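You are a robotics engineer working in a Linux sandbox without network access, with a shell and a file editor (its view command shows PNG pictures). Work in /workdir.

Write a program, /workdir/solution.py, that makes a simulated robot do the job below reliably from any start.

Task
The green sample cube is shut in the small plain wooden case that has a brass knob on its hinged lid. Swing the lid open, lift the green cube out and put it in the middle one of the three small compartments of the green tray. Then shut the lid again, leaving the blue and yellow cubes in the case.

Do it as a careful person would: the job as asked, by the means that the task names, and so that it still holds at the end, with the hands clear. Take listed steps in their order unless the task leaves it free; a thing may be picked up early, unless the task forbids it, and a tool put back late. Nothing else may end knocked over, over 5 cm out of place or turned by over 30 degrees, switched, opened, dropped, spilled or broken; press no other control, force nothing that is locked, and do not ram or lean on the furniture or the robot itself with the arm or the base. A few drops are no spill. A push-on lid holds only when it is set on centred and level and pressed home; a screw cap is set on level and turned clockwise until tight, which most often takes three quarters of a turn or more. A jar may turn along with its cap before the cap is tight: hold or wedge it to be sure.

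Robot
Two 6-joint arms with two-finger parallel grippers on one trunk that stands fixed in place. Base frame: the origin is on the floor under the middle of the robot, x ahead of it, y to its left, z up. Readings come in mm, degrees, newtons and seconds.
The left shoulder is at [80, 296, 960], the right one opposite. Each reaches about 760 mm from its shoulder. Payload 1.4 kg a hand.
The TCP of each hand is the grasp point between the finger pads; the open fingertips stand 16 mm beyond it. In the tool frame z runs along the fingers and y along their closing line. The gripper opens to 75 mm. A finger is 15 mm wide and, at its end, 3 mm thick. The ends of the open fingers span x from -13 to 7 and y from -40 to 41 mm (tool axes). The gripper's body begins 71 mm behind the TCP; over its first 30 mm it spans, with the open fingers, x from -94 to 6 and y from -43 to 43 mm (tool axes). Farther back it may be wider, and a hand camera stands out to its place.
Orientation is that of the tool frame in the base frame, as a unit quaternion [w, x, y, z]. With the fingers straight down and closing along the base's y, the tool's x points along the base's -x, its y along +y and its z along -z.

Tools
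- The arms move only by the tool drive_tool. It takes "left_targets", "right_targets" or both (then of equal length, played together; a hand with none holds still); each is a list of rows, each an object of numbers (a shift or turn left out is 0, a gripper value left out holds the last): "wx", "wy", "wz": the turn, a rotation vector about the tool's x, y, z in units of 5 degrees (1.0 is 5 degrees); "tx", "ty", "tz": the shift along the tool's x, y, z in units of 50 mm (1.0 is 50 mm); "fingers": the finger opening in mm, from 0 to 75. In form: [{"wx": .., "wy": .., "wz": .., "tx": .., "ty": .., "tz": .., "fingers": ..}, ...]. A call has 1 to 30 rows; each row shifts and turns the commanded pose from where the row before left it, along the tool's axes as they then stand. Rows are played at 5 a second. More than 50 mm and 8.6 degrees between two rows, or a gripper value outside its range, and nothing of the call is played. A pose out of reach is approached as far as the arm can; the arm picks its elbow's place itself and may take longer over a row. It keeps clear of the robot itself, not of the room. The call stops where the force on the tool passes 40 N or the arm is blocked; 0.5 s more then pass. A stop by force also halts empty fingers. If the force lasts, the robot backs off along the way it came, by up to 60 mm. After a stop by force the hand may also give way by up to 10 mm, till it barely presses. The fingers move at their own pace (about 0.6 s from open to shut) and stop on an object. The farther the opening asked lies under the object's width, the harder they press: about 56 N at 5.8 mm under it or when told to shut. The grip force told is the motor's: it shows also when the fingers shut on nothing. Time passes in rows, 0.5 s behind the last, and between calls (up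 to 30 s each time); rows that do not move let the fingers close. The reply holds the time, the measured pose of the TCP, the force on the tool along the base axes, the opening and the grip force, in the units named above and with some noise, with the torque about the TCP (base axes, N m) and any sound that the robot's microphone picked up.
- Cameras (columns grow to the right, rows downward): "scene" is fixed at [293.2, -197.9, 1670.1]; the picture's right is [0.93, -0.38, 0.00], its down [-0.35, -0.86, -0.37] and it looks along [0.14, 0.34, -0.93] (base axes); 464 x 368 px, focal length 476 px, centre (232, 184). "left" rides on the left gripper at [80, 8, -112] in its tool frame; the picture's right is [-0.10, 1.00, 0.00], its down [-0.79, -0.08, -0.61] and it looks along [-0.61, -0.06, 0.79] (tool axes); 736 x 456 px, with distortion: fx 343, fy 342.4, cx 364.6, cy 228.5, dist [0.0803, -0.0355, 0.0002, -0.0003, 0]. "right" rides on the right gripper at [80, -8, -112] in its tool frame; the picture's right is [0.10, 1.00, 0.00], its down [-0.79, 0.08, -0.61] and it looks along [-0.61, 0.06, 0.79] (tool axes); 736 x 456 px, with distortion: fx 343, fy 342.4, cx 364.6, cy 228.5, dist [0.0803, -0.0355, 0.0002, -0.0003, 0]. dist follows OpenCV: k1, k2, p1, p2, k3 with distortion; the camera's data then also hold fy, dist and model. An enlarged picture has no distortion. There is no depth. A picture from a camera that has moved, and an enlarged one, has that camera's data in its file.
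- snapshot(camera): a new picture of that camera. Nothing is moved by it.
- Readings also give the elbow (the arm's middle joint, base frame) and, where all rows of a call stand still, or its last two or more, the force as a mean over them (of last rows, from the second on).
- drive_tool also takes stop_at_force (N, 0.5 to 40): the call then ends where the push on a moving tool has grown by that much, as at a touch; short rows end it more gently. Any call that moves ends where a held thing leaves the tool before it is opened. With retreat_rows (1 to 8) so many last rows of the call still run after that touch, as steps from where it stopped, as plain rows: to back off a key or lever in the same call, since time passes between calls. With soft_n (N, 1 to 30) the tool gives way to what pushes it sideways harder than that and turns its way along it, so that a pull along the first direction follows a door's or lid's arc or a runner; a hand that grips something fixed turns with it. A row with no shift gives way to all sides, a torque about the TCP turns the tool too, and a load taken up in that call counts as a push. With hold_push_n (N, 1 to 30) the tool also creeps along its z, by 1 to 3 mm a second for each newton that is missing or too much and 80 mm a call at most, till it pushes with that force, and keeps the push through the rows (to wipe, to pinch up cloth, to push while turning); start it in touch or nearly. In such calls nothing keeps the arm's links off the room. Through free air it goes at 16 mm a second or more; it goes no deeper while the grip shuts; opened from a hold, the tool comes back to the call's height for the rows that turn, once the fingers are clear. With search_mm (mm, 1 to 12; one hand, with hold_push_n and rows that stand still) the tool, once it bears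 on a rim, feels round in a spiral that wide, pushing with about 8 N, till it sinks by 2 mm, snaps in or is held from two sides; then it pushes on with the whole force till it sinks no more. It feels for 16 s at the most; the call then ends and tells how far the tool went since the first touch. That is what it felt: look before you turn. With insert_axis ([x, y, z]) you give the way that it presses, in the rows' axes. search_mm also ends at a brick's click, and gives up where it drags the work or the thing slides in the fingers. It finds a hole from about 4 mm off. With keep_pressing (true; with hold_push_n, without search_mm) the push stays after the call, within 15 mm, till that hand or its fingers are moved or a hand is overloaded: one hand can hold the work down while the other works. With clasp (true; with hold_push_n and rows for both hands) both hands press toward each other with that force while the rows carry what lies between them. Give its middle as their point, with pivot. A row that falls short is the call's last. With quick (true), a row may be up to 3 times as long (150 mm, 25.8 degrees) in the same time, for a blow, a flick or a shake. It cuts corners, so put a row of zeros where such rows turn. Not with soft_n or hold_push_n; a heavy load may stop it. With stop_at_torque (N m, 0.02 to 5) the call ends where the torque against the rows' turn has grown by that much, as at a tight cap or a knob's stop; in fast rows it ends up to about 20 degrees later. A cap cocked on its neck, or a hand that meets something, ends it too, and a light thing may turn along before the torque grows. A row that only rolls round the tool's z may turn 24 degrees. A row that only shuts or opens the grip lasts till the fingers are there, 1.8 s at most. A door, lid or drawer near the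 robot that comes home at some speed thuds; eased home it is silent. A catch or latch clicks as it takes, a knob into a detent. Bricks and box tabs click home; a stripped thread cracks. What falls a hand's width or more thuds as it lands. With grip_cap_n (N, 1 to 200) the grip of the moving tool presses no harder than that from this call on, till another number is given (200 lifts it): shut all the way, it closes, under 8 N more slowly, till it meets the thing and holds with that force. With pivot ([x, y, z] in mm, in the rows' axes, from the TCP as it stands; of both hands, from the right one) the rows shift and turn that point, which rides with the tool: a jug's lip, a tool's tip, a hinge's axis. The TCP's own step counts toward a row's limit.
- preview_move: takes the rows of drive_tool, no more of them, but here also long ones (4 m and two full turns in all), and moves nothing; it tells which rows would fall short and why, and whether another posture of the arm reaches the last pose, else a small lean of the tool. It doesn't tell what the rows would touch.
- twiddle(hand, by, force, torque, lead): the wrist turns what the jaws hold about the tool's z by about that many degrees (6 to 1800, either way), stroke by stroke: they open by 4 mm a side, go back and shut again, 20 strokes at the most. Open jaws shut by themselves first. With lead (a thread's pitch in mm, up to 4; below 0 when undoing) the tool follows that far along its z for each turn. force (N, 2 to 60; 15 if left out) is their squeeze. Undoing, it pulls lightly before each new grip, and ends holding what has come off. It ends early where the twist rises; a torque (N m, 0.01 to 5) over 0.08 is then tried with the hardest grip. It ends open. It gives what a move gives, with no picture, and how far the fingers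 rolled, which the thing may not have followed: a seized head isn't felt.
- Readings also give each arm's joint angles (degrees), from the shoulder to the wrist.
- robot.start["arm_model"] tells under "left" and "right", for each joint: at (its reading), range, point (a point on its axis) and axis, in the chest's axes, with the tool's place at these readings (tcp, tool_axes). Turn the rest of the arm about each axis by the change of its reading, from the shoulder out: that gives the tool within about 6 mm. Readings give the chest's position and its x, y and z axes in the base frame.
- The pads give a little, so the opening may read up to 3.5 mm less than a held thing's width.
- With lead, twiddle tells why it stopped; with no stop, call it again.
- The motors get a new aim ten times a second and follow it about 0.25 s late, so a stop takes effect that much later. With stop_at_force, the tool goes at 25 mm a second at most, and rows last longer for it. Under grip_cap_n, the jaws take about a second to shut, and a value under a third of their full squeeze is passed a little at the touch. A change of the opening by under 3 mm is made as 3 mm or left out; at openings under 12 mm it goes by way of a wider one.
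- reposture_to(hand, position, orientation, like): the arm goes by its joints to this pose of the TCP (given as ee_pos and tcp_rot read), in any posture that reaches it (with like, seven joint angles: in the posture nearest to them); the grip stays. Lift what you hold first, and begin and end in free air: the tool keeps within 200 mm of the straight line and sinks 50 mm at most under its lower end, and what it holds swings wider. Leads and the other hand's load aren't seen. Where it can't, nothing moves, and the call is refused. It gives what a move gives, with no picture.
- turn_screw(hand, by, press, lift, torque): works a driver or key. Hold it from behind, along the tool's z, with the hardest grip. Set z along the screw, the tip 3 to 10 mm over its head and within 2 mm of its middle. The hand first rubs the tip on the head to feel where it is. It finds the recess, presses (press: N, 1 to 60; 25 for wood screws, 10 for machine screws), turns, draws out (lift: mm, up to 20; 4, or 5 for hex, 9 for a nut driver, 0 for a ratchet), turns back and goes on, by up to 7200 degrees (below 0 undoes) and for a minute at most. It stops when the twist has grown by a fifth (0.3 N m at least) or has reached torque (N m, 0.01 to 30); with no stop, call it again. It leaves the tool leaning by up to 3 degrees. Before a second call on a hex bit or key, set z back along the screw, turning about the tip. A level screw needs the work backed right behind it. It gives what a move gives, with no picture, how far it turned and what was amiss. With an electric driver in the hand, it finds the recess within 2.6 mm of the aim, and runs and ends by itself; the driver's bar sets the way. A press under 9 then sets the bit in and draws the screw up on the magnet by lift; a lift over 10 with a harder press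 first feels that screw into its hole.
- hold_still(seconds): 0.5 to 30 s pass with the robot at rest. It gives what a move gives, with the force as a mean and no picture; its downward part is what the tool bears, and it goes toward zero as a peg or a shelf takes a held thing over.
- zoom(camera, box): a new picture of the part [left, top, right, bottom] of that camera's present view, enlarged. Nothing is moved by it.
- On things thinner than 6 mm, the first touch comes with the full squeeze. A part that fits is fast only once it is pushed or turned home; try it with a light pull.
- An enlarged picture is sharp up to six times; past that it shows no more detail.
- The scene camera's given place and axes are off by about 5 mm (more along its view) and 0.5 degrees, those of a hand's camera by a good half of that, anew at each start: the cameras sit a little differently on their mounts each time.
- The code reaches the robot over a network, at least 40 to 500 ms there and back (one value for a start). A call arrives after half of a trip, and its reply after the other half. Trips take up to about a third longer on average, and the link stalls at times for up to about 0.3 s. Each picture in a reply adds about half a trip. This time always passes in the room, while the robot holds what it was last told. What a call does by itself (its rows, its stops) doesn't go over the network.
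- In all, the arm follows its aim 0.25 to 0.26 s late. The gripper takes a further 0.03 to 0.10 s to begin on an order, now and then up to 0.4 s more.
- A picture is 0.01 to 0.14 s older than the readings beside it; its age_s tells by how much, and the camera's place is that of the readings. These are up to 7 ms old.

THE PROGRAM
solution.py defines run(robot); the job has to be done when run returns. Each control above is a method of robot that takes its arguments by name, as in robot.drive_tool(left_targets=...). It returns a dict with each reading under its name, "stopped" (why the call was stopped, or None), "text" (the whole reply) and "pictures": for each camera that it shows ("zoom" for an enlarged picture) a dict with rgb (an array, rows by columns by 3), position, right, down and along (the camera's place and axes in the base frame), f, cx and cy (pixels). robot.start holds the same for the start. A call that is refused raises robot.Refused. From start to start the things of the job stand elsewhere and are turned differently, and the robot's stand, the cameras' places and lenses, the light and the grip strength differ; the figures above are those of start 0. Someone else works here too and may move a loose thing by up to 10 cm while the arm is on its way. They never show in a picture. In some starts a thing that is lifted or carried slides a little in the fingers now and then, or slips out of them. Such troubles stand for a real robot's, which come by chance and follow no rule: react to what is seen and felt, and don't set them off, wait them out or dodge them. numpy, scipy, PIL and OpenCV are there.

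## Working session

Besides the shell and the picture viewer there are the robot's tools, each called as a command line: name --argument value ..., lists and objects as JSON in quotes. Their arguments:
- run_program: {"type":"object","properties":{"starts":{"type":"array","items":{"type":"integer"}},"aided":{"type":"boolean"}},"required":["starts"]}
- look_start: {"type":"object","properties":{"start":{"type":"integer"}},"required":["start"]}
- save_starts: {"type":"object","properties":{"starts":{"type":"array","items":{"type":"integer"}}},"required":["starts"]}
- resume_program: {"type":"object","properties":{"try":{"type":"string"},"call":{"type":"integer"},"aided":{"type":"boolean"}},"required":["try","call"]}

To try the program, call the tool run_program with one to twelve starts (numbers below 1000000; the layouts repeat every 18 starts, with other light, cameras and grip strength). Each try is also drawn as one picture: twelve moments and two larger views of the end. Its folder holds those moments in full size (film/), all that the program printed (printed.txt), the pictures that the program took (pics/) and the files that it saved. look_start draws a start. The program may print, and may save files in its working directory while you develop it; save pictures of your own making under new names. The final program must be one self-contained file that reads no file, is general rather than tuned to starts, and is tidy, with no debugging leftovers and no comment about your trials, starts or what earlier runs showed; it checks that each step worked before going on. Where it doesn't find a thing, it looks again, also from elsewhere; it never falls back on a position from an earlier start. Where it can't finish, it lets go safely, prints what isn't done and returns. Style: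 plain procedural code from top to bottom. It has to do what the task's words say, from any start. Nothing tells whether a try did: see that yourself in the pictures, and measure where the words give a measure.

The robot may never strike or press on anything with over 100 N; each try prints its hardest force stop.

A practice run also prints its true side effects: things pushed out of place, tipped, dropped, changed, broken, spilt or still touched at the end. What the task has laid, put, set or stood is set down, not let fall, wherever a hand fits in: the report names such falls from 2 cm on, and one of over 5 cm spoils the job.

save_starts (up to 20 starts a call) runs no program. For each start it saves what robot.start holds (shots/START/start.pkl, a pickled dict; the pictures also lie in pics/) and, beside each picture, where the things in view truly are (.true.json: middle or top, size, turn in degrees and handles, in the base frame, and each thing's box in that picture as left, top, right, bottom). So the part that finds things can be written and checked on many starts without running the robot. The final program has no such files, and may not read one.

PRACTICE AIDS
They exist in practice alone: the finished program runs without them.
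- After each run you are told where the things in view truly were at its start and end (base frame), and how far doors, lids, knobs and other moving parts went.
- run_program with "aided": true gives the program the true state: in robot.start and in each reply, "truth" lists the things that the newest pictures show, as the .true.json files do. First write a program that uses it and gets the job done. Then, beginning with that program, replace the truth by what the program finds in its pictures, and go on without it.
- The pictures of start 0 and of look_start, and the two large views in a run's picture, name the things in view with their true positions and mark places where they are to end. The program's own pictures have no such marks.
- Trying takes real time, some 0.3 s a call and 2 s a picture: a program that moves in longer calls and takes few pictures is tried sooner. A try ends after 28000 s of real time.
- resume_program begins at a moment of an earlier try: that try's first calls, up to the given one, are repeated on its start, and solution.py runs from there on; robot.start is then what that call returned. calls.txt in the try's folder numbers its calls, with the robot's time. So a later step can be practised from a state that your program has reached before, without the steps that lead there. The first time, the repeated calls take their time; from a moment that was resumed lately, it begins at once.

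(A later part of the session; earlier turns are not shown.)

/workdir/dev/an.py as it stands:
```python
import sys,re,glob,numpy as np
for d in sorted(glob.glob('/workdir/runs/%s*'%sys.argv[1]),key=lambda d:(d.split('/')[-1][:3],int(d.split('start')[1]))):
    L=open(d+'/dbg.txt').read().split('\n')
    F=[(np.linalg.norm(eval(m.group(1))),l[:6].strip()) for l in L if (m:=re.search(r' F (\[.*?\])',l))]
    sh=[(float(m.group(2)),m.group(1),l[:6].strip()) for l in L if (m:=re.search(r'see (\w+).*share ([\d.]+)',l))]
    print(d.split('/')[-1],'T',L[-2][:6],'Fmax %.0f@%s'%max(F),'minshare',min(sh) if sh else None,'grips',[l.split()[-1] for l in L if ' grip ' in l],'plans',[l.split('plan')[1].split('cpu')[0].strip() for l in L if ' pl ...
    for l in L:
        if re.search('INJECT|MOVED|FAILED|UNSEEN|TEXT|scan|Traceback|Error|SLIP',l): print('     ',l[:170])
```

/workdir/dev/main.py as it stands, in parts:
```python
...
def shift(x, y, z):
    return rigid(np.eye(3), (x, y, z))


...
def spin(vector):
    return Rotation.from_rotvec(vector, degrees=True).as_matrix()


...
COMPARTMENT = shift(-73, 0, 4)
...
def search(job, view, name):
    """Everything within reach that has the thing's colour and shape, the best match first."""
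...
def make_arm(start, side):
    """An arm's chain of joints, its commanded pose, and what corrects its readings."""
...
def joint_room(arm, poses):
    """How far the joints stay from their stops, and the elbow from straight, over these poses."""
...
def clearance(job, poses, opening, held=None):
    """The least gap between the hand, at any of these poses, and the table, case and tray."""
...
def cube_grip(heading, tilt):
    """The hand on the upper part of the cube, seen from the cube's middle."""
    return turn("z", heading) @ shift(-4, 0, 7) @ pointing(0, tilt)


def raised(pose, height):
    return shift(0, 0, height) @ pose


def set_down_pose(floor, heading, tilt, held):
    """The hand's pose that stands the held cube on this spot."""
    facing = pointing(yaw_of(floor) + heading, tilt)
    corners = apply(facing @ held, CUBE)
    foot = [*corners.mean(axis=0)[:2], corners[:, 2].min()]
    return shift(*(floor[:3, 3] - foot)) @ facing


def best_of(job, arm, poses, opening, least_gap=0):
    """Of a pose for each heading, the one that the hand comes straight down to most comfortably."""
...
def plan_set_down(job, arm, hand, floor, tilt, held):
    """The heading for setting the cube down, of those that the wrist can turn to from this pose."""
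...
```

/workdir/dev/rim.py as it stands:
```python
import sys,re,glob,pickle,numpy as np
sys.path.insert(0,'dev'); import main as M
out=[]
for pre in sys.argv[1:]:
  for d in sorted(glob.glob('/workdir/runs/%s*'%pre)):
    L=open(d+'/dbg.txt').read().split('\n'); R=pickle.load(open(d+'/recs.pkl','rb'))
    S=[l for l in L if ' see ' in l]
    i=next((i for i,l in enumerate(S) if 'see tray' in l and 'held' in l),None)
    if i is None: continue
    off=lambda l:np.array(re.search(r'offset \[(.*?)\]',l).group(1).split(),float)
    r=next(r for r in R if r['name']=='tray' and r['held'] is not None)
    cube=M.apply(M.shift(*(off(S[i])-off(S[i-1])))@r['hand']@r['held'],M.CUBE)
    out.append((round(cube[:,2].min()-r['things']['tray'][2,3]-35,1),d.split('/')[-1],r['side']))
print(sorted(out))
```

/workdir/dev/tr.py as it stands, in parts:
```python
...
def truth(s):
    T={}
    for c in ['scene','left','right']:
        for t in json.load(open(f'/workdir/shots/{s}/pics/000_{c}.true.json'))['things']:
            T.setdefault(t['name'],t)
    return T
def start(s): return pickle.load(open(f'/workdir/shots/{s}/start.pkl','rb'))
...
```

run_program --starts '[201,203,205,300,302,304,305]' --aided true

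```text
start 201: the program ran to its end; ended at 163 s after 99 calls; force stops 0; side effects: none; picture: runs/023_start201/film.png
truly, at the start (base frame, mm): cube case lid middle [540.0, 121.0, 802.0], turned to -0.0 degrees (shut 0.0, open 105.0); tray's small middle compartment top [437.0, -200.0, 754.0], turned -90.0 degrees; cube case middle [540.0, 120.0, 774.0], turned -180.0 degrees; compartment tray middle [510.0, -200.0, 767.0], turned -90.0 degrees
truly, at the end (base frame, mm): cube case lid middle [535.0, 121.0, 802.0], turned to -0.0 degrees (shut 0.0, open 105.0); cube middle [438.0, -202.0, 769.0], turned -179.0 degrees; tray's small middle compartment top [437.0, -200.0, 754.0], turned -90.0 degrees; cube middle [624.0, -469.0, 765.0], turned -90.0 degrees; cube middle [624.0, -508.0, 765.0], turned -87.0 degrees; cube middle [626.0, -431.0, 765.0], turned -96.0 degrees; cube middle [626.0, -547.0, 765.0], turned -87.0 degrees; compartment tray middle [510.0, -200.0, 767.0], turned -90.0 degrees
truly, parts that move: cube case lid turns from 0 (shut) to 105 (open) degrees: -0 at the start, -0 to 105 on the way, -0 at the end; read key slides from 0 (shut) to 2 (open) mm: -0 at the start, -0 to -0 on the way, -0 at the end; turntable key slides from 0 (shut) to 2 (open) mm: -0 at the start, -0 to -0 on the way, -0 at the end
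FAULT drop 0.51 0
Done: the green cube is in its compartment and the lid is shut.

start 203: the program ran to its end; ended at 156 s after 100 calls; force stops 0; side effects: none; picture: runs/023_start203/film.png
truly, at the start (base frame, mm): cube case lid middle [490.0, 121.0, 802.0], turned to -0.0 degrees (shut 0.0, open 105.0); tray's small middle compartment top [387.0, -200.0, 754.0], turned -90.0 degrees; compartment tray middle [460.0, -200.0, 767.0], turned -90.0 degrees; cube case middle [490.0, 120.0, 774.0], turned 180.0 degrees
truly, at the end (base frame, mm): cube case lid middle [488.0, 119.0, 802.0], turned to -0.0 degrees (shut 0.0, open 105.0); cube middle [388.0, -201.0, 769.0], turned 149.0 degrees; tray's small middle compartment top [387.0, -200.0, 754.0], turned -90.0 degrees; cube middle [574.0, -469.0, 765.0], turned -90.0 degrees; cube middle [576.0, -431.0, 765.0], turned -96.0 degrees; cube middle [573.0, -508.0, 765.0], turned -88.0 degrees; cube middle [576.0, -547.0, 765.0], turned -87.0 degrees; compartment tray middle [460.0, -200.0, 767.0], turned -90.0 degrees; cube middle [440.0, 139.0, 770.0], turned -90.0 degrees; sorting board middle [610.0, 360.0, 758.0], turned -90.0 degrees
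truly, parts that move: cube case lid turns from 0 (shut) to 105 (open) degrees: -0 at the start, -0 to 105 on the way, -0 at the end; read key slides from 0 (shut) to 2 (open) mm: -0 at the start, -0 to -0 on the way, -0 at the end; turntable key slides from 0 (shut) to 2 (open) mm: -0 at the start, -0 to -0 on the way, -0 at the end
FAULT drop 0.82 1
Done: the green cube is in its compartment and the lid is shut.

start 205: the program ran to its end; ended at 187 s after 99 calls; force stops 0; side effects: none; picture: runs/023_start205/film.png
truly, at the start (base frame, mm): cube case lid middle [540.0, 121.0, 802.0], turned to -0.0 degrees (shut 0.0, open 105.0); tray's small middle compartment top [437.0, -200.0, 754.0], turned -90.0 degrees; cube case middle [540.0, 120.0, 774.0], turned -180.0 degrees; compartment tray middle [510.0, -200.0, 767.0], turned -90.0 degrees
truly, at the end (base frame, mm): cube case lid middle [537.0, 121.0, 802.0], turned to -0.0 degrees (shut 0.0, open 105.0); cube middle [443.0, -200.0, 769.0], turned -90.0 degrees; tray's small middle compartment top [437.0, -200.0, 754.0], turned -90.0 degrees; cube middle [624.0, -469.0, 765.0], turned -90.0 degrees; compartment tray middle [510.0, -200.0, 767.0], turned -90.0 degrees; cube middle [626.0, -431.0, 765.0], turned -96.0 degrees; cube middle [624.0, -508.0, 765.0], turned -87.0 degrees; cube middle [626.0, -547.0, 765.0], turned -87.0 degrees
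truly, parts that move: cube case lid turns from 0 (shut) to 105 (open) degrees: -0 at the start, -0 to 105 on the way, -0 at the end; read key slides from 0 (shut) to 2 (open) mm: -0 at the start, -0 to -0 on the way, -0 at the end; turntable key slides from 0 (shut) to 2 (open) mm: -0 at the start, -0 to -0 on the way, -0 at the end
FAULT drop 0.41 0
Done: the green cube is in its compartment and the lid is shut.

start 300: the program ran to its end; ended at 167 s after 104 calls; force stops 0; side effects: none; picture: runs/023_start300/film.png
truly, at the start (base frame, mm): cube case lid middle [540.0, 121.0, 802.0], turned to -0.0 degrees (shut 0.0, open 105.0); tray's small middle compartment top [437.0, -200.0, 754.0], turned -90.0 degrees; compartment tray middle [510.0, -200.0, 767.0], turned -90.0 degrees; cube case middle [540.0, 120.0, 774.0], turned 180.0 degrees
truly, at the end (base frame, mm): cube case lid middle [536.0, 120.0, 802.0], turned to -0.0 degrees (shut 0.0, open 105.0); cube middle [442.0, -199.0, 769.0], turned -90.0 degrees; tray's small middle compartment top [437.0, -200.0, 754.0], turned -90.0 degrees; compartment tray middle [510.0, -200.0, 767.0], turned -90.0 degrees; cube middle [624.0, -469.0, 765.0], turned -90.0 degrees; cube middle [626.0, -431.0, 765.0], turned -96.0 degrees; cube middle [623.0, -508.0, 765.0], turned -88.0 degrees; cube middle [626.0, -547.0, 765.0], turned -87.0 degrees
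truly, parts that move: cube case lid turns from 0 (shut) to 105 (open) degrees: -0 at the start, -0 to 105 on the way, -0 at the end; read key slides from 0 (shut) to 2 (open) mm: -0 at the start, -0 to -0 on the way, -0 at the end; turntable key slides from 0 (shut) to 2 (open) mm: -0 at the start, -0 to -0 on the way, -0 at the end
FAULT drop 0.45 1
Done: the green cube is in its compartment and the lid is shut.

start 302: the program ran to its end; ended at 155 s after 101 calls; force stops 0; side effects: none; picture: runs/023_start302/film.png
truly, at the start (base frame, mm): cube case lid middle [540.0, 121.0, 802.0], turned to -0.0 degrees (shut 0.0, open 105.0); tray's small middle compartment top [437.0, -200.0, 754.0], turned -90.0 degrees; cube case middle [540.0, 120.0, 774.0], turned 180.0 degrees; compartment tray middle [510.0, -200.0, 767.0], turned -90.0 degrees
truly, at the end (base frame, mm): cube case lid middle [540.0, 120.0, 802.0], turned to -0.0 degrees (shut 0.0, open 105.0); cube middle [443.0, -200.0, 769.0], turned -90.0 degrees; tray's small middle compartment top [437.0, -200.0, 754.0], turned -90.0 degrees; cube middle [624.0, -469.0, 765.0], turned -90.0 degrees; cube middle [623.0, -508.0, 765.0], turned -88.0 degrees; compartment tray middle [510.0, -200.0, 767.0], turned -90.0 degrees; cube middle [626.0, -431.0, 765.0], turned -96.0 degrees; cube middle [626.0, -547.0, 765.0], turned -87.0 degrees
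truly, parts that move: cube case lid turns from 0 (shut) to 105 (open) degrees: -0 at the start, -0 to 105 on the way, -0 at the end; read key slides from 0 (shut) to 2 (open) mm: -0 at the start, -0 to -0 on the way, -0 at the end; turntable key slides from 0 (shut) to 2 (open) mm: -0 at the start, -0 to -0 on the way, -0 at the end
FAULT drop 0.38 0
Done: the green cube is in its compartment and the lid is shut.

start 304: the program ran to its end; ended at 167 s after 100 calls; force stops 0; side effects: none; picture: runs/023_start304/film.png
truly, at the start (base frame, mm): cube case lid middle [540.0, 121.0, 802.0], turned to -0.0 degrees (shut 0.0, open 105.0); tray's small middle compartment top [437.0, -200.0, 754.0], turned -90.0 degrees; compartment tray middle [510.0, -200.0, 767.0], turned -90.0 degrees; cube case middle [540.0, 120.0, 774.0], turned 180.0 degrees
truly, at the end (base frame, mm): cube case lid middle [538.0, 121.0, 802.0], turned to -0.0 degrees (shut 0.0, open 105.0); cube middle [441.0, -200.0, 769.0], turned 180.0 degrees; tray's small middle compartment top [437.0, -200.0, 754.0], turned -90.0 degrees; cube middle [624.0, -469.0, 765.0], turned -90.0 degrees; cube middle [623.0, -508.0, 765.0], turned -88.0 degrees; cube middle [626.0, -431.0, 765.0], turned -96.0 degrees; compartment tray middle [510.0, -200.0, 767.0], turned -90.0 degrees; cube middle [626.0, -547.0, 765.0], turned -87.0 degrees
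truly, parts that move: cube case lid turns from 0 (shut) to 105 (open) degrees: -0 at the start, -0 to 105 on the way, -0 at the end; read key slides from 0 (shut) to 2 (open) mm: -0 at the start, -0 to -0 on the way, -0 at the end; turntable key slides from 0 (shut) to 2 (open) mm: -0 at the start, -0 to -0 on the way, -0 at the end
FAULT drop 0.63 1
Done: the green cube is in its compartment and the lid is shut.

start 305: the program ran to its end; ended at 153 s after 100 calls; force stops 0; side effects: none; picture: runs/023_start305/film.png
truly, at the start (base frame, mm): cube case lid middle [540.0, 121.0, 802.0], turned to -0.0 degrees (shut 0.0, open 105.0); tray's small middle compartment top [437.0, -200.0, 754.0], turned -90.0 degrees; cube case middle [540.0, 120.0, 774.0], turned 180.0 degrees; compartment tray middle [510.0, -200.0, 767.0], turned -90.0 degrees
truly, at the end (base frame, mm): cube case lid middle [537.0, 122.0, 802.0], turned to -0.0 degrees (shut 0.0, open 105.0); cube middle [439.0, -202.0, 769.0], turned -109.0 degrees; tray's small middle compartment top [437.0, -200.0, 754.0], turned -90.0 degrees; cube middle [624.0, -469.0, 765.0], turned -90.0 degrees; cube middle [623.0, -508.0, 765.0], turned -88.0 degrees; cube middle [626.0, -431.0, 765.0], turned -96.0 degrees; compartment tray middle [510.0, -200.0, 767.0], turned -90.0 degrees; cube middle [626.0, -547.0, 765.0], turned -87.0 degrees
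truly, parts that move: cube case lid turns from 0 (shut) to 105 (open) degrees: -0 at the start, -0 to 105 on the way, -0 at the end; read key slides from 0 (shut) to 2 (open) mm: -0 at the start, -0 to -0 on the way, -0 at the end; turntable key slides from 0 (shut) to 2 (open) mm: -0 at the start, -0 to -0 on the way, -0 at the end
FAULT drop 0.52 1
Done: the green cube is in its compartment and the lid is shut.
```

```bash
cd /workdir && python dev/an.py 023 | cut -c1-220
```

```text
023_start201 T  159.9 Fmax 15@78.1 minshare (0.82, 'tray', '108.0') grips ['17.0', '29.3', '29.3', '17.3'] plans ['left -30 78', "('left', 45)", "('right', 5)", 'left -30 78']
        69.8   INJECT drop [386.   29.9 839. ] 105.0
        78.1  put_cube FAILED
        92.0   UNSEEN tray img 12
        95.6   UNSEEN tray img 14
       153.5    TEXT None ['heard: thud']
023_start203 T  153.6 Fmax 16@75.6 minshare (0.91, 'case', '127.3') grips ['17.1', '29.3', '29.3', '17.1'] plans ['left -30 78', "('left', 35)", "('right', 5)", 'left -30 78']
        69.8   INJECT drop [ 371.9 -105.2  833.3] 104.78443210232466
        75.6  put_cube FAILED
023_start205 T  183.1 Fmax 15@88.1 minshare (0.68, 'case', '107.9') grips ['17.2', '29.5', '29.4', '17.2'] plans ['left -30 78', "('left', 45)", "('right', 45)", 'left -30 78']
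        79.5   INJECT drop [414.9  66.2 832.1] 105.0
        88.1  put_cube FAILED
023_start300 T  164.4 Fmax 12@131.8 minshare (0.89, 'case', '55.8') grips ['17.2', '29.2', '29.2', '17.2'] plans ['left -30 78', "('left', 40)", "('right', 40)", 'left -30 78']
        71.3   INJECT drop [414.7  42.6 829.8] 104.81441348497953
        79.3  put_cube FAILED
023_start302 T  153.6 Fmax 14@74.5 minshare (0.72, 'case', '90.6') grips ['17.1', '29.3', '29.3', '17.4'] plans ['left -30 78', "('left', 45)", "('right', 45)", 'left -30 78']
        66.2   INJECT drop [429.4  91.4 927.1] 105.0
        67.6   TEXT None ['heard: thud']
        74.5  put_cube FAILED
023_start304 T  164.8 Fmax 13@79.5 minshare (0.85, 'tray', '109.9') grips ['17.0', '29.2', '29.5', '17.0'] plans ['left -30 78', "('left', 45)", "('right', 5)", 'left -30 78']
        72.0   INJECT drop [404.4 -16.  892.7] 105.0
        73.5   TEXT None ['heard: thud']
        79.5  put_cube FAILED
023_start305 T  151.0 Fmax 14@75.7 minshare (0.92, 'case', '125.4') grips ['17.3', '29.3', '29.4', '17.3'] plans ['left -30 78', "('left', 45)", "('right', 30)", 'left -30 78']
        68.4   INJECT drop [401.8  15.8 910.5] 105.0
        69.4   TEXT None ['heard: thud']
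        75.7  put_cube FAILED
```

```bash
cd /workdir && cat dev/main.py dev/harness.py > solution.py
```

```text
(no output)
```

run_program --starts '[400,401,402,403,404,405,406,407,408,409,410,411]'

```text
start 400: the program ran to its end; ended at 131 s after 78 calls; force stops 0; side effects: none; picture: runs/024_start400/film.png
truly, at the start (base frame, mm): cube case lid middle [540.0, 171.0, 802.0], turned to -0.0 degrees (shut 0.0, open 105.0); tray's small middle compartment top [437.0, -150.0, 754.0], turned -90.0 degrees; cube case middle [540.0, 170.0, 774.0], turned 180.0 degrees; compartment tray middle [510.0, -150.0, 767.0], turned -90.0 degrees
truly, at the end (base frame, mm): cube case lid middle [536.0, 170.0, 802.0], turned to -0.0 degrees (shut 0.0, open 105.0); cube middle [439.0, -152.0, 769.0], turned -30.0 degrees; tray's small middle compartment top [437.0, -150.0, 754.0], turned -90.0 degrees; cube middle [487.0, 191.0, 770.0], turned -90.0 degrees; cube middle [624.0, -458.0, 765.0], turned -88.0 degrees; cube middle [626.0, -497.0, 765.0], turned -87.0 degrees; cube middle [624.0, -419.0, 765.0], turned -90.0 degrees; cube middle [626.0, -381.0, 765.0], turned -96.0 degrees
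truly, parts that move: cube case lid turns from 0 (shut) to 105 (open) degrees: -0 at the start, -0 to 105 on the way, -0 at the end; read key slides from 0 (shut) to 2 (open) mm: -0 at the start, -0 to -0 on the way, -0 at the end; turntable key slides from 0 (shut) to 2 (open) mm: -0 at the start, -0 to -0 on the way, -0 at the end
Done: the green cube is in its compartment and the lid is shut.

start 401: the program ran to its end; ended at 165 s after 89 calls; force stops 0; side effects: none; picture: runs/024_start401/film.png
truly, at the start (base frame, mm): cube case lid middle [490.0, 121.0, 802.0], turned to -0.0 degrees (shut 0.0, open 105.0); tray's small middle compartment top [387.0, -200.0, 754.0], turned -90.0 degrees; cube case middle [490.0, 120.0, 774.0], turned 180.0 degrees; compartment tray middle [460.0, -200.0, 767.0], turned -90.0 degrees; read key middle [658.0, 112.0, 776.0], slid to -0.0 (shut 0.0, open 2.0); sorting board middle [610.0, 360.0, 758.0], turned -90.0 degrees
truly, at the end (base frame, mm): cube case lid middle [486.0, 120.0, 802.0], turned to -0.0 degrees (shut 0.0, open 105.0); cube middle [388.0, -206.0, 769.0], turned -90.0 degrees; tray's small middle compartment top [387.0, -200.0, 754.0], turned -90.0 degrees; cube middle [574.0, -469.0, 765.0], turned -90.0 degrees; cube middle [573.0, -508.0, 765.0], turned -88.0 degrees; cube middle [576.0, -431.0, 765.0], turned -96.0 degrees; cube middle [576.0, -547.0, 765.0], turned -87.0 degrees; compartment tray middle [460.0, -200.0, 767.0], turned -90.0 degrees; cube middle [437.0, 140.0, 770.0], turned -89.0 degrees; sorting board middle [610.0, 360.0, 758.0], turned -90.0 degrees
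truly, parts that move: cube case lid turns from 0 (shut) to 105 (open) degrees: -0 at the start, -0 to 105 on the way, -0 at the end; read key slides from 0 (shut) to 2 (open) mm: -0 at the start, -0 to -0 on the way, -0 at the end; turntable key slides from 0 (shut) to 2 (open) mm: -0 at the start, -0 to -0 on the way, -0 at the end
Done: the green cube is in its compartment and the lid is shut.

start 402: the program ran to its end; ended at 168 s after 82 calls; force stops 0; side effects: none; picture: runs/024_start402/film.png
truly, at the start (base frame, mm): cube case lid middle [590.0, 171.0, 802.0], turned to -0.0 degrees (shut 0.0, open 105.0); tray's small middle compartment top [487.0, -150.0, 754.0], turned -90.0 degrees; cube case middle [590.0, 170.0, 774.0], turned -180.0 degrees; compartment tray middle [560.0, -150.0, 767.0], turned -90.0 degrees
truly, at the end (base frame, mm): cube case lid middle [586.0, 167.0, 802.0], turned to -0.0 degrees (shut 0.0, open 105.0); cube middle [490.0, -153.0, 769.0], turned -110.0 degrees; tray's small middle compartment top [487.0, -150.0, 754.0], turned -90.0 degrees
truly, parts that move: cube case lid turns from 0 (shut) to 105 (open) degrees: -0 at the start, -0 to 105 on the way, -0 at the end; read key slides from 0 (shut) to 2 (open) mm: -0 at the start, -0 to -0 on the way, -0 at the end; turntable key slides from 0 (shut) to 2 (open) mm: -0 at the start, -0 to -0 on the way, -0 at the end
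Done: the green cube is in its compartment and the lid is shut.

start 403: the program ran to its end; ended at 138 s after 80 calls; force stops 0; side effects: none; picture: runs/024_start403/film.png
truly, at the start (base frame, mm): cube case lid middle [540.0, 121.0, 802.0], turned to -0.0 degrees (shut 0.0, open 105.0); tray's small middle compartment top [437.0, -200.0, 754.0], turned -90.0 degrees; compartment tray middle [510.0, -200.0, 767.0], turned -90.0 degrees; cube case middle [540.0, 120.0, 774.0], turned 180.0 degrees
truly, at the end (base frame, mm): cube case lid middle [533.0, 120.0, 802.0], turned to -0.0 degrees (shut 0.0, open 105.0); cube middle [438.0, -198.0, 769.0], turned -129.0 degrees; tray's small middle compartment top [437.0, -200.0, 754.0], turned -90.0 degrees; cube middle [624.0, -469.0, 765.0], turned -90.0 degrees; cube middle [623.0, -508.0, 765.0], turned -88.0 degrees; cube middle [626.0, -431.0, 765.0], turned -96.0 degrees; compartment tray middle [510.0, -200.0, 767.0], turned -90.0 degrees; cube middle [626.0, -547.0, 765.0], turned -87.0 degrees
truly, parts that move: cube case lid turns from 0 (shut) to 105 (open) degrees: -0 at the start, -0 to 105 on the way, -0 at the end; read key slides from 0 (shut) to 2 (open) mm: -0 at the start, -0 to -0 on the way, -0 at the end; turntable key slides from 0 (shut) to 2 (open) mm: -0 at the start, -0 to -0 on the way, -0 at the end
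Done: the green cube is in its compartment and the lid is shut.

start 404: the program ran to its end; ended at 136 s after 86 calls; force stops 0; side effects: none; picture: runs/024_start404/film.png
truly, at the start (base frame, mm): cube case lid middle [490.0, 121.0, 802.0], turned to -0.0 degrees (shut 0.0, open 105.0); tray's small middle compartment top [387.0, -200.0, 754.0], turned -90.0 degrees; cube case middle [490.0, 120.0, 774.0], turned 180.0 degrees; compartment tray middle [460.0, -200.0, 767.0], turned -90.0 degrees; read key middle [658.0, 112.0, 776.0], slid to -0.0 (shut 0.0, open 2.0)
truly, at the end (base frame, mm): cube case lid middle [486.0, 122.0, 802.0], turned to -0.0 degrees (shut 0.0, open 105.0); cube middle [385.0, -204.0, 769.0], turned -80.0 degrees; tray's small middle compartment top [387.0, -200.0, 754.0], turned -90.0 degrees; cube middle [574.0, -469.0, 765.0], turned -90.0 degrees; cube middle [573.0, -508.0, 765.0], turned -88.0 degrees; cube middle [576.0, -431.0, 765.0], turned -96.0 degrees; cube middle [576.0, -547.0, 765.0], turned -87.0 degrees; compartment tray middle [460.0, -200.0, 767.0], turned -90.0 degrees; cube middle [438.0, 144.0, 770.0], turned -90.0 degrees; sorting board middle [610.0, 360.0, 758.0], turned -90.0 degrees
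truly, parts that move: cube case lid turns from 0 (shut) to 105 (open) degrees: -0 at the start, -0 to 105 on the way, -0 at the end; read key slides from 0 (shut) to 2 (open) mm: -0 at the start, -0 to -0 on the way, -0 at the end; turntable key slides from 0 (shut) to 2 (open) mm: -0 at the start, -0 to -0 on the way, -0 at the end
Done: the green cube is in its compartment and the lid is shut.

start 405: the program ran to its end; ended at 165 s after 85 calls; force stops 0; side effects: none; picture: runs/024_start405/film.png
truly, at the start (base frame, mm): cube case lid middle [590.0, 171.0, 802.0], turned to -0.0 degrees (shut 0.0, open 105.0); tray's small middle compartment top [487.0, -150.0, 754.0], turned -90.0 degrees; cube case middle [590.0, 170.0, 774.0], turned 180.0 degrees; compartment tray middle [560.0, -150.0, 767.0], turned -90.0 degrees
truly, at the end (base frame, mm): cube case lid middle [581.0, 170.0, 802.0], turned to -0.0 degrees (shut 0.0, open 105.0); cube middle [488.0, -151.0, 769.0], turned -121.0 degrees; tray's small middle compartment top [487.0, -150.0, 754.0], turned -90.0 degrees
truly, parts that move: cube case lid turns from 0 (shut) to 105 (open) degrees: -0 at the start, -0 to 105 on the way, -0 at the end; read key slides from 0 (shut) to 2 (open) mm: -0 at the start, -0 to -0 on the way, -0 at the end; turntable key slides from 0 (shut) to 2 (open) mm: -0 at the start, -0 to -0 on the way, -0 at the end
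Done: the green cube is in its compartment and the lid is shut.

start 406: the program ran to its end; ended at 131 s after 78 calls; force stops 0; side effects: none; picture: runs/024_start406/film.png
truly, at the start (base frame, mm): cube case lid middle [540.0, 121.0, 802.0], turned to -0.0 degrees (shut 0.0, open 105.0); tray's small middle compartment top [437.0, -200.0, 754.0], turned -90.0 degrees; cube case middle [540.0, 120.0, 774.0], turned 180.0 degrees; compartment tray middle [510.0, -200.0, 767.0], turned -90.0 degrees
truly, at the end (base frame, mm): cube case lid middle [536.0, 123.0, 802.0], turned to -0.0 degrees (shut 0.0, open 105.0); cube middle [438.0, -203.0, 769.0], turned -120.0 degrees; tray's small middle compartment top [437.0, -200.0, 754.0], turned -90.0 degrees; cube middle [624.0, -469.0, 765.0], turned -90.0 degrees; cube middle [623.0, -508.0, 765.0], turned -88.0 degrees; cube middle [626.0, -431.0, 765.0], turned -96.0 degrees; cube middle [626.0, -547.0, 765.0], turned -87.0 degrees; compartment tray middle [510.0, -200.0, 767.0], turned -90.0 degrees
truly, parts that move: cube case lid turns from 0 (shut) to 105 (open) degrees: -0 at the start, -0 to 105 on the way, -0 at the end; read key slides from 0 (shut) to 2 (open) mm: -0 at the start, -0 to -0 on the way, -0 at the end; turntable key slides from 0 (shut) to 2 (open) mm: -0 at the start, -0 to -0 on the way, -0 at the end
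Done: the green cube is in its compartment and the lid is shut.

start 407: the program ran to its end; ended at 128 s after 82 calls; force stops 0; side effects: none; picture: runs/024_start407/film.png
truly, at the start (base frame, mm): cube case lid middle [540.0, 121.0, 802.0], turned to -0.0 degrees (shut 0.0, open 105.0); tray's small middle compartment top [437.0, -200.0, 754.0], turned -90.0 degrees; cube case middle [540.0, 120.0, 774.0], turned 180.0 degrees; compartment tray middle [510.0, -200.0, 767.0], turned -90.0 degrees
truly, at the end (base frame, mm): cube case lid middle [534.0, 119.0, 802.0], turned to -0.0 degrees (shut 0.0, open 105.0); cube middle [441.0, -201.0, 769.0], turned -19.0 degrees; tray's small middle compartment top [437.0, -200.0, 754.0], turned -90.0 degrees; cube middle [624.0, -469.0, 765.0], turned -90.0 degrees; cube middle [623.0, -508.0, 765.0], turned -88.0 degrees; cube middle [626.0, -431.0, 765.0], turned -96.0 degrees; cube middle [626.0, -547.0, 765.0], turned -87.0 degrees; compartment tray middle [510.0, -200.0, 767.0], turned -90.0 degrees
truly, parts that move: cube case lid turns from 0 (shut) to 105 (open) degrees: -0 at the start, -0 to 105 on the way, -0 at the end; read key slides from 0 (shut) to 2 (open) mm: -0 at the start, -0 to -0 on the way, -0 at the end; turntable key slides from 0 (shut) to 2 (open) mm: -0 at the start, -0 to -0 on the way, -0 at the end
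Done: the green cube is in its compartment and the lid is shut.

start 408: the program ran to its end; ended at 132 s after 80 calls; force stops 0; side effects: none; picture: runs/024_start408/film.png
truly, at the start (base frame, mm): cube case lid middle [540.0, 121.0, 802.0], turned to -0.0 degrees (shut 0.0, open 105.0); tray's small middle compartment top [437.0, -200.0, 754.0], turned -90.0 degrees; compartment tray middle [510.0, -200.0, 767.0], turned -90.0 degrees; cube case middle [540.0, 120.0, 774.0], turned 180.0 degrees
truly, at the end (base frame, mm): cube case lid middle [534.0, 123.0, 802.0], turned to -0.0 degrees (shut 0.0, open 105.0); cube middle [439.0, -207.0, 769.0], turned -60.0 degrees; tray's small middle compartment top [437.0, -200.0, 754.0], turned -90.0 degrees; cube middle [624.0, -469.0, 765.0], turned -90.0 degrees; cube middle [623.0, -508.0, 765.0], turned -88.0 degrees; cube middle [626.0, -431.0, 765.0], turned -96.0 degrees; compartment tray middle [510.0, -200.0, 767.0], turned -90.0 degrees; cube middle [626.0, -547.0, 765.0], turned -87.0 degrees
truly, parts that move: cube case lid turns from 0 (shut) to 105 (open) degrees: -0 at the start, -0 to 105 on the way, -0 at the end; read key slides from 0 (shut) to 2 (open) mm: -0 at the start, -0 to -0 on the way, -0 at the end; turntable key slides from 0 (shut) to 2 (open) mm: -0 at the start, -0 to -0 on the way, -0 at the end
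Done: the green cube is in its compartment and the lid is shut.

start 409: the program ran to its end; ended at 150 s after 88 calls; force stops 0; side effects: none; picture: runs/024_start409/film.png
truly, at the start (base frame, mm): cube case lid middle [540.0, 121.0, 802.0], turned to -0.0 degrees (shut 0.0, open 105.0); tray's small middle compartment top [437.0, -200.0, 754.0], turned -90.0 degrees; cube case middle [540.0, 120.0, 774.0], turned -180.0 degrees; compartment tray middle [510.0, -200.0, 767.0], turned -90.0 degrees
truly, at the end (base frame, mm): cube case lid middle [532.0, 122.0, 802.0], turned to -0.0 degrees (shut 0.0, open 105.0); cube middle [442.0, -203.0, 769.0], turned -30.0 degrees; tray's small middle compartment top [437.0, -200.0, 754.0], turned -90.0 degrees; cube middle [624.0, -469.0, 765.0], turned -90.0 degrees; cube middle [624.0, -508.0, 765.0], turned -87.0 degrees; cube middle [626.0, -431.0, 765.0], turned -96.0 degrees; compartment tray middle [510.0, -200.0, 767.0], turned -90.0 degrees; cube middle [626.0, -547.0, 765.0], turned -87.0 degrees
truly, parts that move: cube case lid turns from 0 (shut) to 105 (open) degrees: -0 at the start, -0 to 105 on the way, -0 at the end; read key slides from 0 (shut) to 2 (open) mm: -0 at the start, -0 to -0 on the way, -0 at the end; turntable key slides from 0 (shut) to 2 (open) mm: -0 at the start, -0 to -0 on the way, -0 at the end
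Done: the green cube is in its compartment and the lid is shut.

start 410: the program ran to its end; ended at 137 s after 86 calls; force stops 0; side effects: none; picture: runs/024_start410/film.png
truly, at the start (base frame, mm): cube case lid middle [540.0, 121.0, 802.0], turned to -0.0 degrees (shut 0.0, open 105.0); tray's small middle compartment top [437.0, -200.0, 754.0], turned -90.0 degrees; cube case middle [540.0, 120.0, 774.0], turned 180.0 degrees; compartment tray middle [510.0, -200.0, 767.0], turned -90.0 degrees
truly, at the end (base frame, mm): cube case lid middle [533.0, 125.0, 802.0], turned to -0.0 degrees (shut 0.0, open 105.0); cube middle [438.0, -203.0, 769.0], turned -30.0 degrees; tray's small middle compartment top [437.0, -200.0, 754.0], turned -90.0 degrees; cube middle [624.0, -469.0, 765.0], turned -90.0 degrees; cube middle [623.0, -508.0, 765.0], turned -88.0 degrees; cube middle [626.0, -431.0, 765.0], turned -96.0 degrees; compartment tray middle [510.0, -200.0, 767.0], turned -90.0 degrees; cube middle [626.0, -547.0, 765.0], turned -87.0 degrees
truly, parts that move: cube case lid turns from 0 (shut) to 105 (open) degrees: -0 at the start, -0 to 105 on the way, -0 at the end; read key slides from 0 (shut) to 2 (open) mm: -0 at the start, -0 to -0 on the way, -0 at the end; turntable key slides from 0 (shut) to 2 (open) mm: -0 at the start, -0 to -0 on the way, -0 at the end
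Done: the green cube is in its compartment and the lid is shut.

start 411: the program ran to its end; ended at 218 s after 105 calls; force stops 0; side effects: none; picture: runs/024_start411/film.png
truly, at the start (base frame, mm): cube case lid middle [540.0, 121.0, 802.0], turned to -0.0 degrees (shut 0.0, open 105.0); tray's small middle compartment top [437.0, -200.0, 754.0], turned -90.0 degrees; cube case middle [540.0, 120.0, 774.0], turned 180.0 degrees; compartment tray middle [510.0, -200.0, 767.0], turned -90.0 degrees
truly, at the end (base frame, mm): cube case lid middle [538.0, 120.0, 802.0], turned to -0.0 degrees (shut 0.0, open 105.0); cube middle [436.0, -199.0, 769.0], turned -80.0 degrees; tray's small middle compartment top [437.0, -200.0, 754.0], turned -90.0 degrees; cube middle [624.0, -469.0, 765.0], turned -90.0 degrees; cube middle [623.0, -508.0, 765.0], turned -88.0 degrees; cube middle [626.0, -431.0, 765.0], turned -96.0 degrees; cube middle [626.0, -547.0, 765.0], turned -87.0 degrees; compartment tray middle [510.0, -200.0, 767.0], turned -90.0 degrees
truly, parts that move: cube case lid turns from 0 (shut) to 105 (open) degrees: -0 at the start, -0 to 105 on the way, -0 at the end; read key slides from 0 (shut) to 2 (open) mm: -0 at the start, -0 to -0 on the way, -0 at the end; turntable key slides from 0 (shut) to 2 (open) mm: -0 at the start, -0 to -0 on the way, -0 at the end
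Done: the green cube is in its compartment and the lid is shut.
```

```bash
cd /workdir && python dev/an.py 024 | cut -c1-220; python dev/rim.py 024 | sed 's/np.float64//g'; grep -h "travel" runs/024*/dbg.txt | cut -c1-100
```

```text
024_start400 T  128.4 Fmax 12@73.8 minshare (0.94, 'case', '101.8') grips ['17.0', '29.3', '17.0'] plans ['left -30 72', "('left', 30)", 'left -30 72']
024_start401 T  160.9 Fmax 17@87.0 minshare (0.92, 'case', '131.0') grips ['17.2', '29.2', '17.2'] plans ['left -30 78', "('left', 35)", 'left -30 78']
024_start402 T  162.9 Fmax 14@91.2 minshare (0.91, 'case', '68.8') grips ['17.0', '29.4', '17.0'] plans ['left -30 72', "('left', 40)", 'left -30 72']
       155.5    TEXT None ['heard: thud']
024_start403 T  135.3 Fmax 14@79.2 minshare (0.91, 'tray', '76.5') grips ['17.0', '29.2', '17.0'] plans ['left -30 78', "('left', 40)", 'left -30 78']
024_start404 T  133.8 Fmax 14@75.2 minshare (0.93, 'case', '105.3') grips ['17.2', '29.4', '17.2'] plans ['left -30 78', "('left', 35)", 'left -30 78']
       127.7    TEXT None ['heard: thud']
024_start405 T  160.7 Fmax 13@93.3 minshare (0.94, 'case', '139.9') grips ['17.1', '29.2', '17.1'] plans ['left -30 72', "('left', 40)", 'left -30 72']
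       153.9    TEXT None ['heard: thud']
024_start406 T  128.4 Fmax 14@74.2 minshare (0.9, 'case', '101.3') grips ['17.2', '29.4', '17.2'] plans ['left -30 78', "('left', 45)", 'left -30 78']
024_start407 T  125.7 Fmax 13@72.1 minshare (0.91, 'case', '101.5') grips ['17.2', '29.4', '17.2'] plans ['left -30 78', "('left', 45)", 'left -30 78']
024_start408 T  129.4 Fmax 14@83.8 minshare (0.91, 'case', '103.6') grips ['17.0', '29.4', '17.0'] plans ['left -30 78', "('left', 40)", 'left -30 78']
       123.5    TEXT None ['heard: thud']
024_start409 T  146.9 Fmax 14@83.1 minshare (0.9, 'case', '30.1') grips ['17.1', '29.3', '17.1'] plans ['left -30 78', "('left', 40)", 'left -30 78']
024_start410 T  134.2 Fmax 14@76.2 minshare (0.94, 'case', '107.9') grips ['17.2', '29.2', '17.2'] plans ['left -30 78', "('left', 45)", 'left -30 78']
       128.3    TEXT None ['heard: thud']
024_start411 T  211.9 Fmax 13@168.3 minshare (0.9, 'tray', '126.5') grips ['17.0', '29.2', '29.2', '17.0'] plans ['left -30 78', "('left', 35)", "('right', 10)", 'left -30 78']
        86.6  put_cube FAILED
[((9.8), '024_start409', 'left'), ((10.4), '024_start403', 'left'), ((10.4), '024_start405', 'left'), ((11.8), '024_start401', 'left'), ((12.9), '024_start408', 'left'), ((13.2), '024_start406', 'left'), ((13.3), '024_start410', 'left'), ((13.6), '024_start404', 'left'), ((13.8), '024_start400', 'left'), ((15.1), '024_start411', 'left'), ((16.2), '024_start402', 'left'), ((21.9), '024_start407', 'left')]
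```

```bash
cd /workdir && sed -n '/grip 29/,$p' runs/024_start411/dbg.txt | sed -n '1,24p' | cut -c1-170; cat runs/024_start411/printed.txt | tail -3
```

```text
  84.1   grip 29.2
  86.6   move l ok [543.2 130.3 843.4] 1 err [-2.9  1.3 -6.9] q [ 13.  52.  63.  55.  56. -69.] F [-0.1, -0.2, -3.9] open 29.2
  86.6  >> put_cube
  86.6  put_cube FAILED
  86.6  >> put_cube
  92.9   move l ok [ 439.3 -106.5  824. ] 3 err [-0.3 -0.6 -0.3] q [ 52.  54.  63.  38. 112.  41.] F [-6.0, 9.6, -0.6] open 29.2
  92.9   see tray same [ 516. -200.  755.] yaw 0.1 lid 0.0 n 151 share 0.97 twist [ 4.5 -0.1 -3.8] offset [6.6 7.7 0.9] img 12 ('held', array([-1.6,  0.3,  5.5]), array([
  95.2   move l ok [ 438.5 -106.6  818.9] 1 err [-2.   1.8 -9. ] q [ 52.  53.  69.  30. 112.  41.] F [6.8, -9.7, -1.7] open 29.2
  96.7   move l ok [ 438.5 -106.6  818.9] 1 err [ 0.3 -2.   1.1] q [ 52.  52.  69.  29. 112.  42.] F [0.3, 1.3, -2.5] open 29.2
  96.7   see tray same [ 516. -200.  755.] yaw 0.1 lid 0.0 n 155 share 0.96 twist [ 4.6 -0.3 -3.6] offset [ 5.4  7.8 -1.2] img 13 ('held', array([-1.5,  0.5,  5.4]), arra
  99.7   move l ok [ 438.6 -106.8  793.7] 1 err [ 0.5 -1.1 -0.4] q [ 52.  55.  70.  26. 111.  41.] F [-0.6, 0.3, 1.5] open 29.2
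 101.1   move l ok [ 438.6 -106.8  777.7] 1 err [ 1.3 -1.6  1.3] q [ 52.  56.  71.  23. 111.  41.] F [0.7, -1.3, 0.8] open 29.2
 105.1   move l ok [ 438.6 -106.8  848.7] 1 err [ 0.1  1.1 -6.6] q [ 51.  51.  66.  34. 111.  40.] F [-0.6, 0.3, -2.2] open 40.3
 105.1  >> survey
 109.5    move l ok [ 270.   469.9 1009.1] 1 err [-1.6 -1.8 -3.3] q [-39.   1.  97.  78.  81. -34.] F [-3.5, -4.4, -2.6] open 40.3
 109.5   scene case [542.8 121.4 751.4] yaw 0.5 lid 105.0 cpu 0.9
 109.5   scene tray [ 516.  -200.   755.1] yaw 0.1 lid 105.0 cpu 0.3
 109.5   scene cube [ 448.7 -111.4  770. ] yaw 79.2 lid 105.0 cpu 0.4
 109.5  plan ('right', 10) cpu 2.2
 109.5  >> take_cube
 121.4   move r ok [ 431.1 -108.   900.8] 1 err [-2.2 -0.2 -2.4] q [26. 32. 80. 60. 96. 36.] F [-7.4, -3.9, -2.3] open 75.1
 121.4   see tray same [ 516.  -200.   755.1] yaw 0.1 lid 0.0 n 185 share 0.96 twist [ 0.4 -2.9  0.3] offset [4.2 1.9 6.8] img 14 
 121.4   see cube same [ 448.5 -111.6  772.2] yaw 79.8 lid 0.0 n 49 share 1.00 twist [ 0.4 -2.9  0.3] offset [4.2 1.9 6.8] img 15 
 126.5   move r ok [ 444.5 -110.9  829.2] 1 err [-1.2  0.8 -0.2] q [25. 43. 81. 51. 95. 35.] F [-7.1, -2.4, 1.0] open 44.0
Done: the green cube is in its compartment and the lid is shut.
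```

View /workdir/runs/024_start411/film.png

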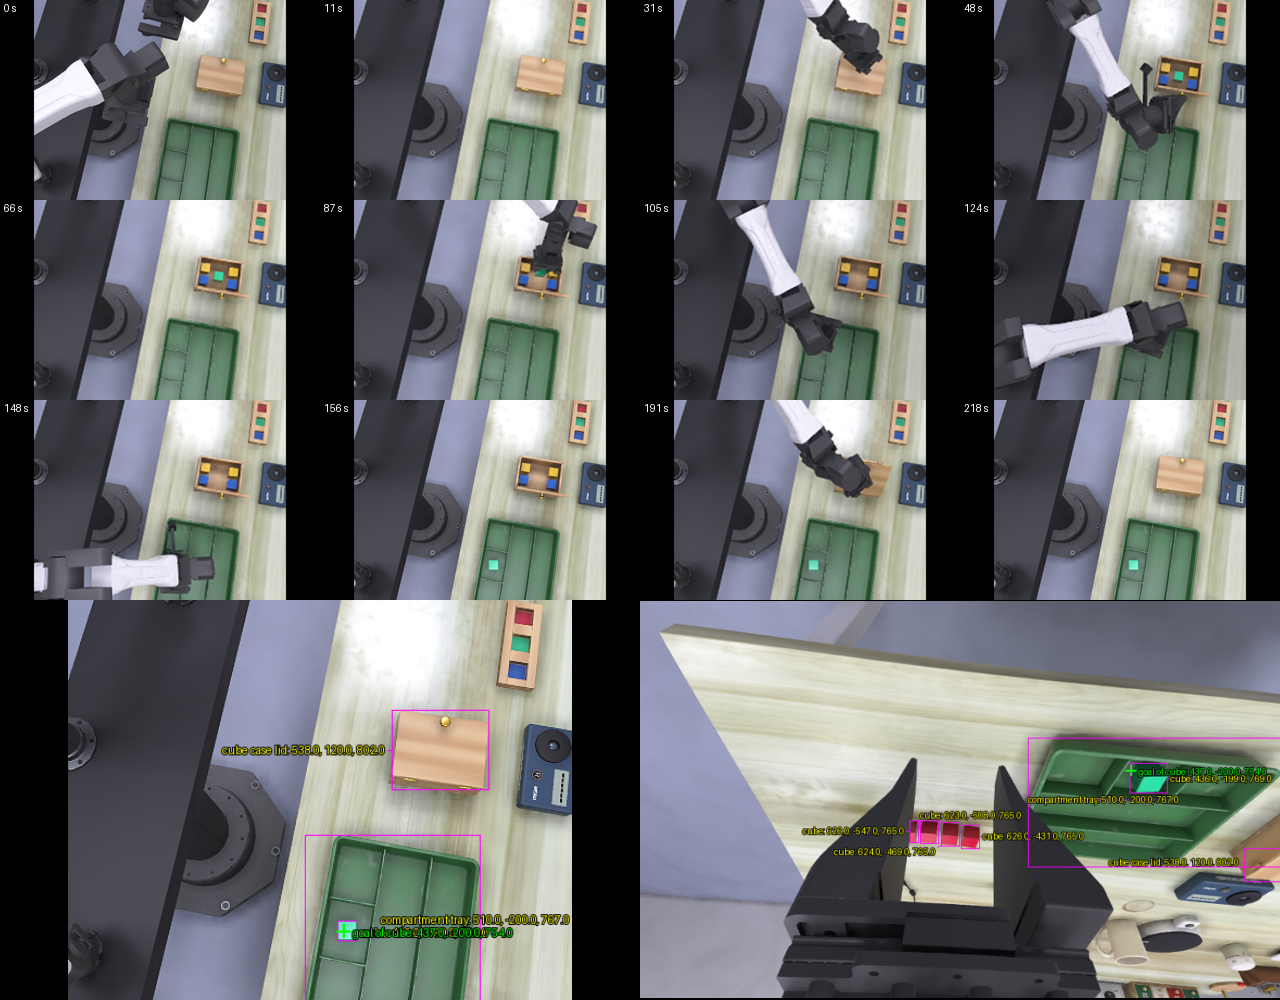

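```bash
cd /workdir/dev && cat > t20.py <<'E'
import main; from main import *; from tr import start,truth
def table(s):
    d=start(s); job=SimpleNamespace(things={},known={},table=750,lid=105,arms={k:make_arm(d,k) for k in('left','right')}); c=truth(s)['cube case']['centre'][:2]
    job.things['case']=shift(*c,750); tray=job.things['tray']=shift(c[0]-30,c[1]-320,750); cube=job.things['case']@shift(0,0,20); print(s,c)
    gr=lambda arm,pose,o:'g%4.1f r%4.1f'%(clearance(job,[raised(pose,h) for h in(0,8,16,30,50)],o),joint_room(arm,[raised(pose,70),pose]))
    for arm in job.arms.values():
        for tilt in range(25,60,5):
            poses={h:cube@cube_grip(h,tilt) for h in(0,90,180,270)}; p=best_of(job,arm,poses,44)
            if not p: continue
            held=np.linalg.inv(cube_grip(0,tilt)); dn=plan_set_down(job,arm,poses[p.heading],tray@COMPARTMENT,tilt,held)
            if dn: print('  ',arm.side[0],tilt,p.heading,gr(arm,poses[p.heading],44),'|',round(dn.heading),gr(arm,set_down_pose(tray@COMPARTMENT,dn.heading,tilt,held),40),'= %.1f'%(p.rating+dn.rating-0.1*tilt))
seen=set()
for s in range(18):
    c=tuple(truth(s)['cube case']['centre'][:2])
    if c not in seen: seen.add(c); table(s)
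E
python t20.py
```

```text
0 [540.0, 170.0]
   l 30 0 g 6.5 r60.0 | -30 g 8.2 r14.3 = 24.6
   l 35 0 g 6.8 r67.2 | -20 g 8.6 r23.3 = 26.3
   l 40 0 g 7.2 r69.1 | -10 g 8.8 r26.2 = 26.4
   l 45 270 g 7.7 r28.4 | 0 g 9.5 r23.2 = 26.6
   l 50 270 g 5.9 r28.9 | 0 g 6.6 r31.0 = 21.9
   l 55 0 g 3.9 r54.4 | 0 g 3.8 r37.7 = 16.6
1 [490.0, 120.0]
   l 30 0 g 6.5 r64.3 | -60 g 5.8 r 9.7 = 20.4
   l 35 0 g 6.8 r67.0 | -80 g 7.5 r20.6 = 25.2
   l 40 0 g 7.2 r61.6 | -20 g 6.5 r22.7 = 24.1
   l 45 270 g 7.7 r44.2 | -10 g 6.7 r21.1 = 24.3
   l 50 270 g 5.9 r39.1 | -10 g 4.6 r29.9 = 19.9
   l 55 0 g 3.9 r48.3 | 0 g 3.8 r19.6 = 16.6
   r 40 0 g 7.2 r 9.9 | 0 g12.1 r28.1 = 23.4
   r 45 0 g 6.7 r22.1 | 0 g 9.5 r23.8 = 25.6
   r 50 0 g 5.4 r31.1 | 0 g 6.6 r19.8 = 21.4
   r 55 0 g 3.9 r38.4 | 0 g 3.8 r16.3 = 15.9
2 [590.0, 170.0]
   l 35 0 g 6.8 r50.1 | -40 g 5.3 r 7.5 = 18.8
   l 40 0 g 7.2 r58.1 | -20 g 6.5 r15.3 = 23.0
   l 45 0 g 6.7 r65.2 | -10 g 6.7 r18.6 = 23.2
   l 50 0 g 5.4 r71.1 | 0 g 6.6 r14.7 = 20.1
   l 55 0 g 3.9 r61.3 | 0 g 3.8 r24.7 = 16.6
3 [540.0, 120.0]
   l 40 0 g 7.2 r67.8 | -40 g 4.2 r19.0 = 21.8
   l 45 270 g 7.7 r34.4 | -20 g 4.3 r18.3 = 22.0
   l 50 270 g 5.9 r36.8 | -10 g 4.6 r16.5 = 19.3
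   l 55 0 g 3.9 r59.1 | -10 g 2.5 r26.5 = 15.4
   r 50 0 g 5.4 r 9.1 | 0 g 6.6 r30.8 = 17.8
   r 55 0 g 3.9 r21.5 | 0 g 3.8 r27.2 = 16.6
```

```bash
cd /workdir && grep -E "see |scene|plan" runs/024_start411/dbg.txt | sed -n '10,19p' | cut -c1-150; cat > dev/t21.py <<'E'
import main,pickle; from main import *; from tr import start
d=start(3); job=SimpleNamespace(things={},known={},table=751.4,lid=105,arms={k:make_arm(d,k) for k in('left','right')})
job.things['case']=shift(542.8,121.4,751.4); tray=job.things['tray']=shift(516,-200,755); arm=job.arms['left']
import re,sys
L=[l for l in open('../runs/024_start411/dbg.txt') if ' see ' in l and float(l[:6])<86]
for l in (L[6],L[-1]):
    tw,of=[np.array(re.search(k+r' \[(.*?)\]',l).group(1).split(),float) for k in('twist','offset')]
    arm.twist,arm.offset=spin(tw),of; print(tw,of)
    for tilt in (35,40,45):
        held=np.linalg.inv(cube_grip(0,tilt)); out=[]
        for h in range(-90,1,10):
            pose=set_down_pose(tray@COMPARTMENT,h,tilt,held)
            out.append('%d:g%.0f r%.0f'%(h,clearance(job,[raised(pose,x) for x in(0,8,16,30,50)],40),joint_room(arm,[raised(pose,70),pose])))
        print(' ',tilt,'  '.join(out))
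E
cd dev && python t21.py
```

```text
  42.4    see case same [546.6 121.5 750.9] yaw 0.2 lid 95.7 n 145 share 0.95 twist [ 5.   2.  -2.5] offset [13.9  2.3  1.8] img 7 
  56.8   scene case [542.8 121.3 751.5] yaw 0.5 lid 105.0 cpu 1.4
  56.8   scene tray [ 516. -200.  755.] yaw 0.1 lid 105.0 cpu 0.3
  56.8   scene cube [542.7 121.7 770.6] yaw 90.5 lid 105.0 cpu 0.6
  56.8  plan ('left', 35) cpu 2.5
  70.2   see case same [542.8 121.3 751.5] yaw 0.5 lid 105.2 n 126 share 0.98 twist [ 0.7 -1.9 -3.2] offset [9.7 2.3 0.1] img 8 
  70.2   see cube same [542.9 125.1 773.9] yaw 90.4 lid 0.0 n 35 share 1.00 twist [ 0.7 -1.9 -3.2] offset [9.7 2.3 0.1] img 9 
  76.9   see case same [542.8 121.3 751.5] yaw 0.5 lid 105.1 n 122 share 0.96 twist [ 0.5 -1.8 -3.4] offset [ 9.9  3.2 -0.4] img 10 
  76.9   see cube same [543.2 126.3 774.4] yaw 90.7 lid 0.0 n 44 share 1.00 twist [ 0.5 -1.8 -3.4] offset [ 9.9  3.2 -0.4] img 11 
  92.9   see tray same [ 516. -200.  755.] yaw 0.1 lid 0.0 n 151 share 0.97 twist [ 4.5 -0.1 -3.8] offset [6.6 7.7 0.9] img 12 ('held', array([-1.6,  
[ 5.   2.  -2.5] [13.9  2.3  1.8]
  35 -90:g10 r7  -80:g8 r17  -70:g6 r21  -60:g5 r23  -50:g5 r23  -40:g5 r21  -30:g7 r15  -20:g9 r4  -10:g11 r-1  0:g14 r-1
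  40 -90:g2 r22  -80:g2 r29  -70:g2 r33  -60:g4 r35  -50:g4 r35  -40:g4 r33  -30:g5 r28  -20:g6 r20  -10:g9 r5  0:g12 r-1
  45 -90:g-11 r32  -80:g-11 r39  -70:g-10 r43  -60:g3 r45  -50:g2 r44  -40:g3 r42  -30:g3 r38  -20:g4 r30  -10:g7 r18  0:g9 r-1
[ 0.5 -1.8 -3.4] [ 9.9  3.2 -0.4]
  35 -90:g10 r-1  -80:g8 r-1  -70:g6 r-1  -60:g5 r-11  -50:g5 r-1  -40:g5 r-1  -30:g7 r-1  -20:g9 r-1  -10:g11 r-1  0:g14 r-1
  40 -90:g2 r-1  -80:g2 r9  -70:g2 r16  -60:g4 r18  -50:g4 r18  -40:g4 r14  -30:g5 r5  -20:g6 r-1  -10:g9 r-1  0:g12 r-1
  45 -90:g-11 r15  -80:g-11 r24  -70:g-10 r30  -60:g3 r32  -50:g2 r31  -40:g3 r28  -30:g3 r22  -20:g4 r10  -10:g7 r-1  0:g9 r-1
```

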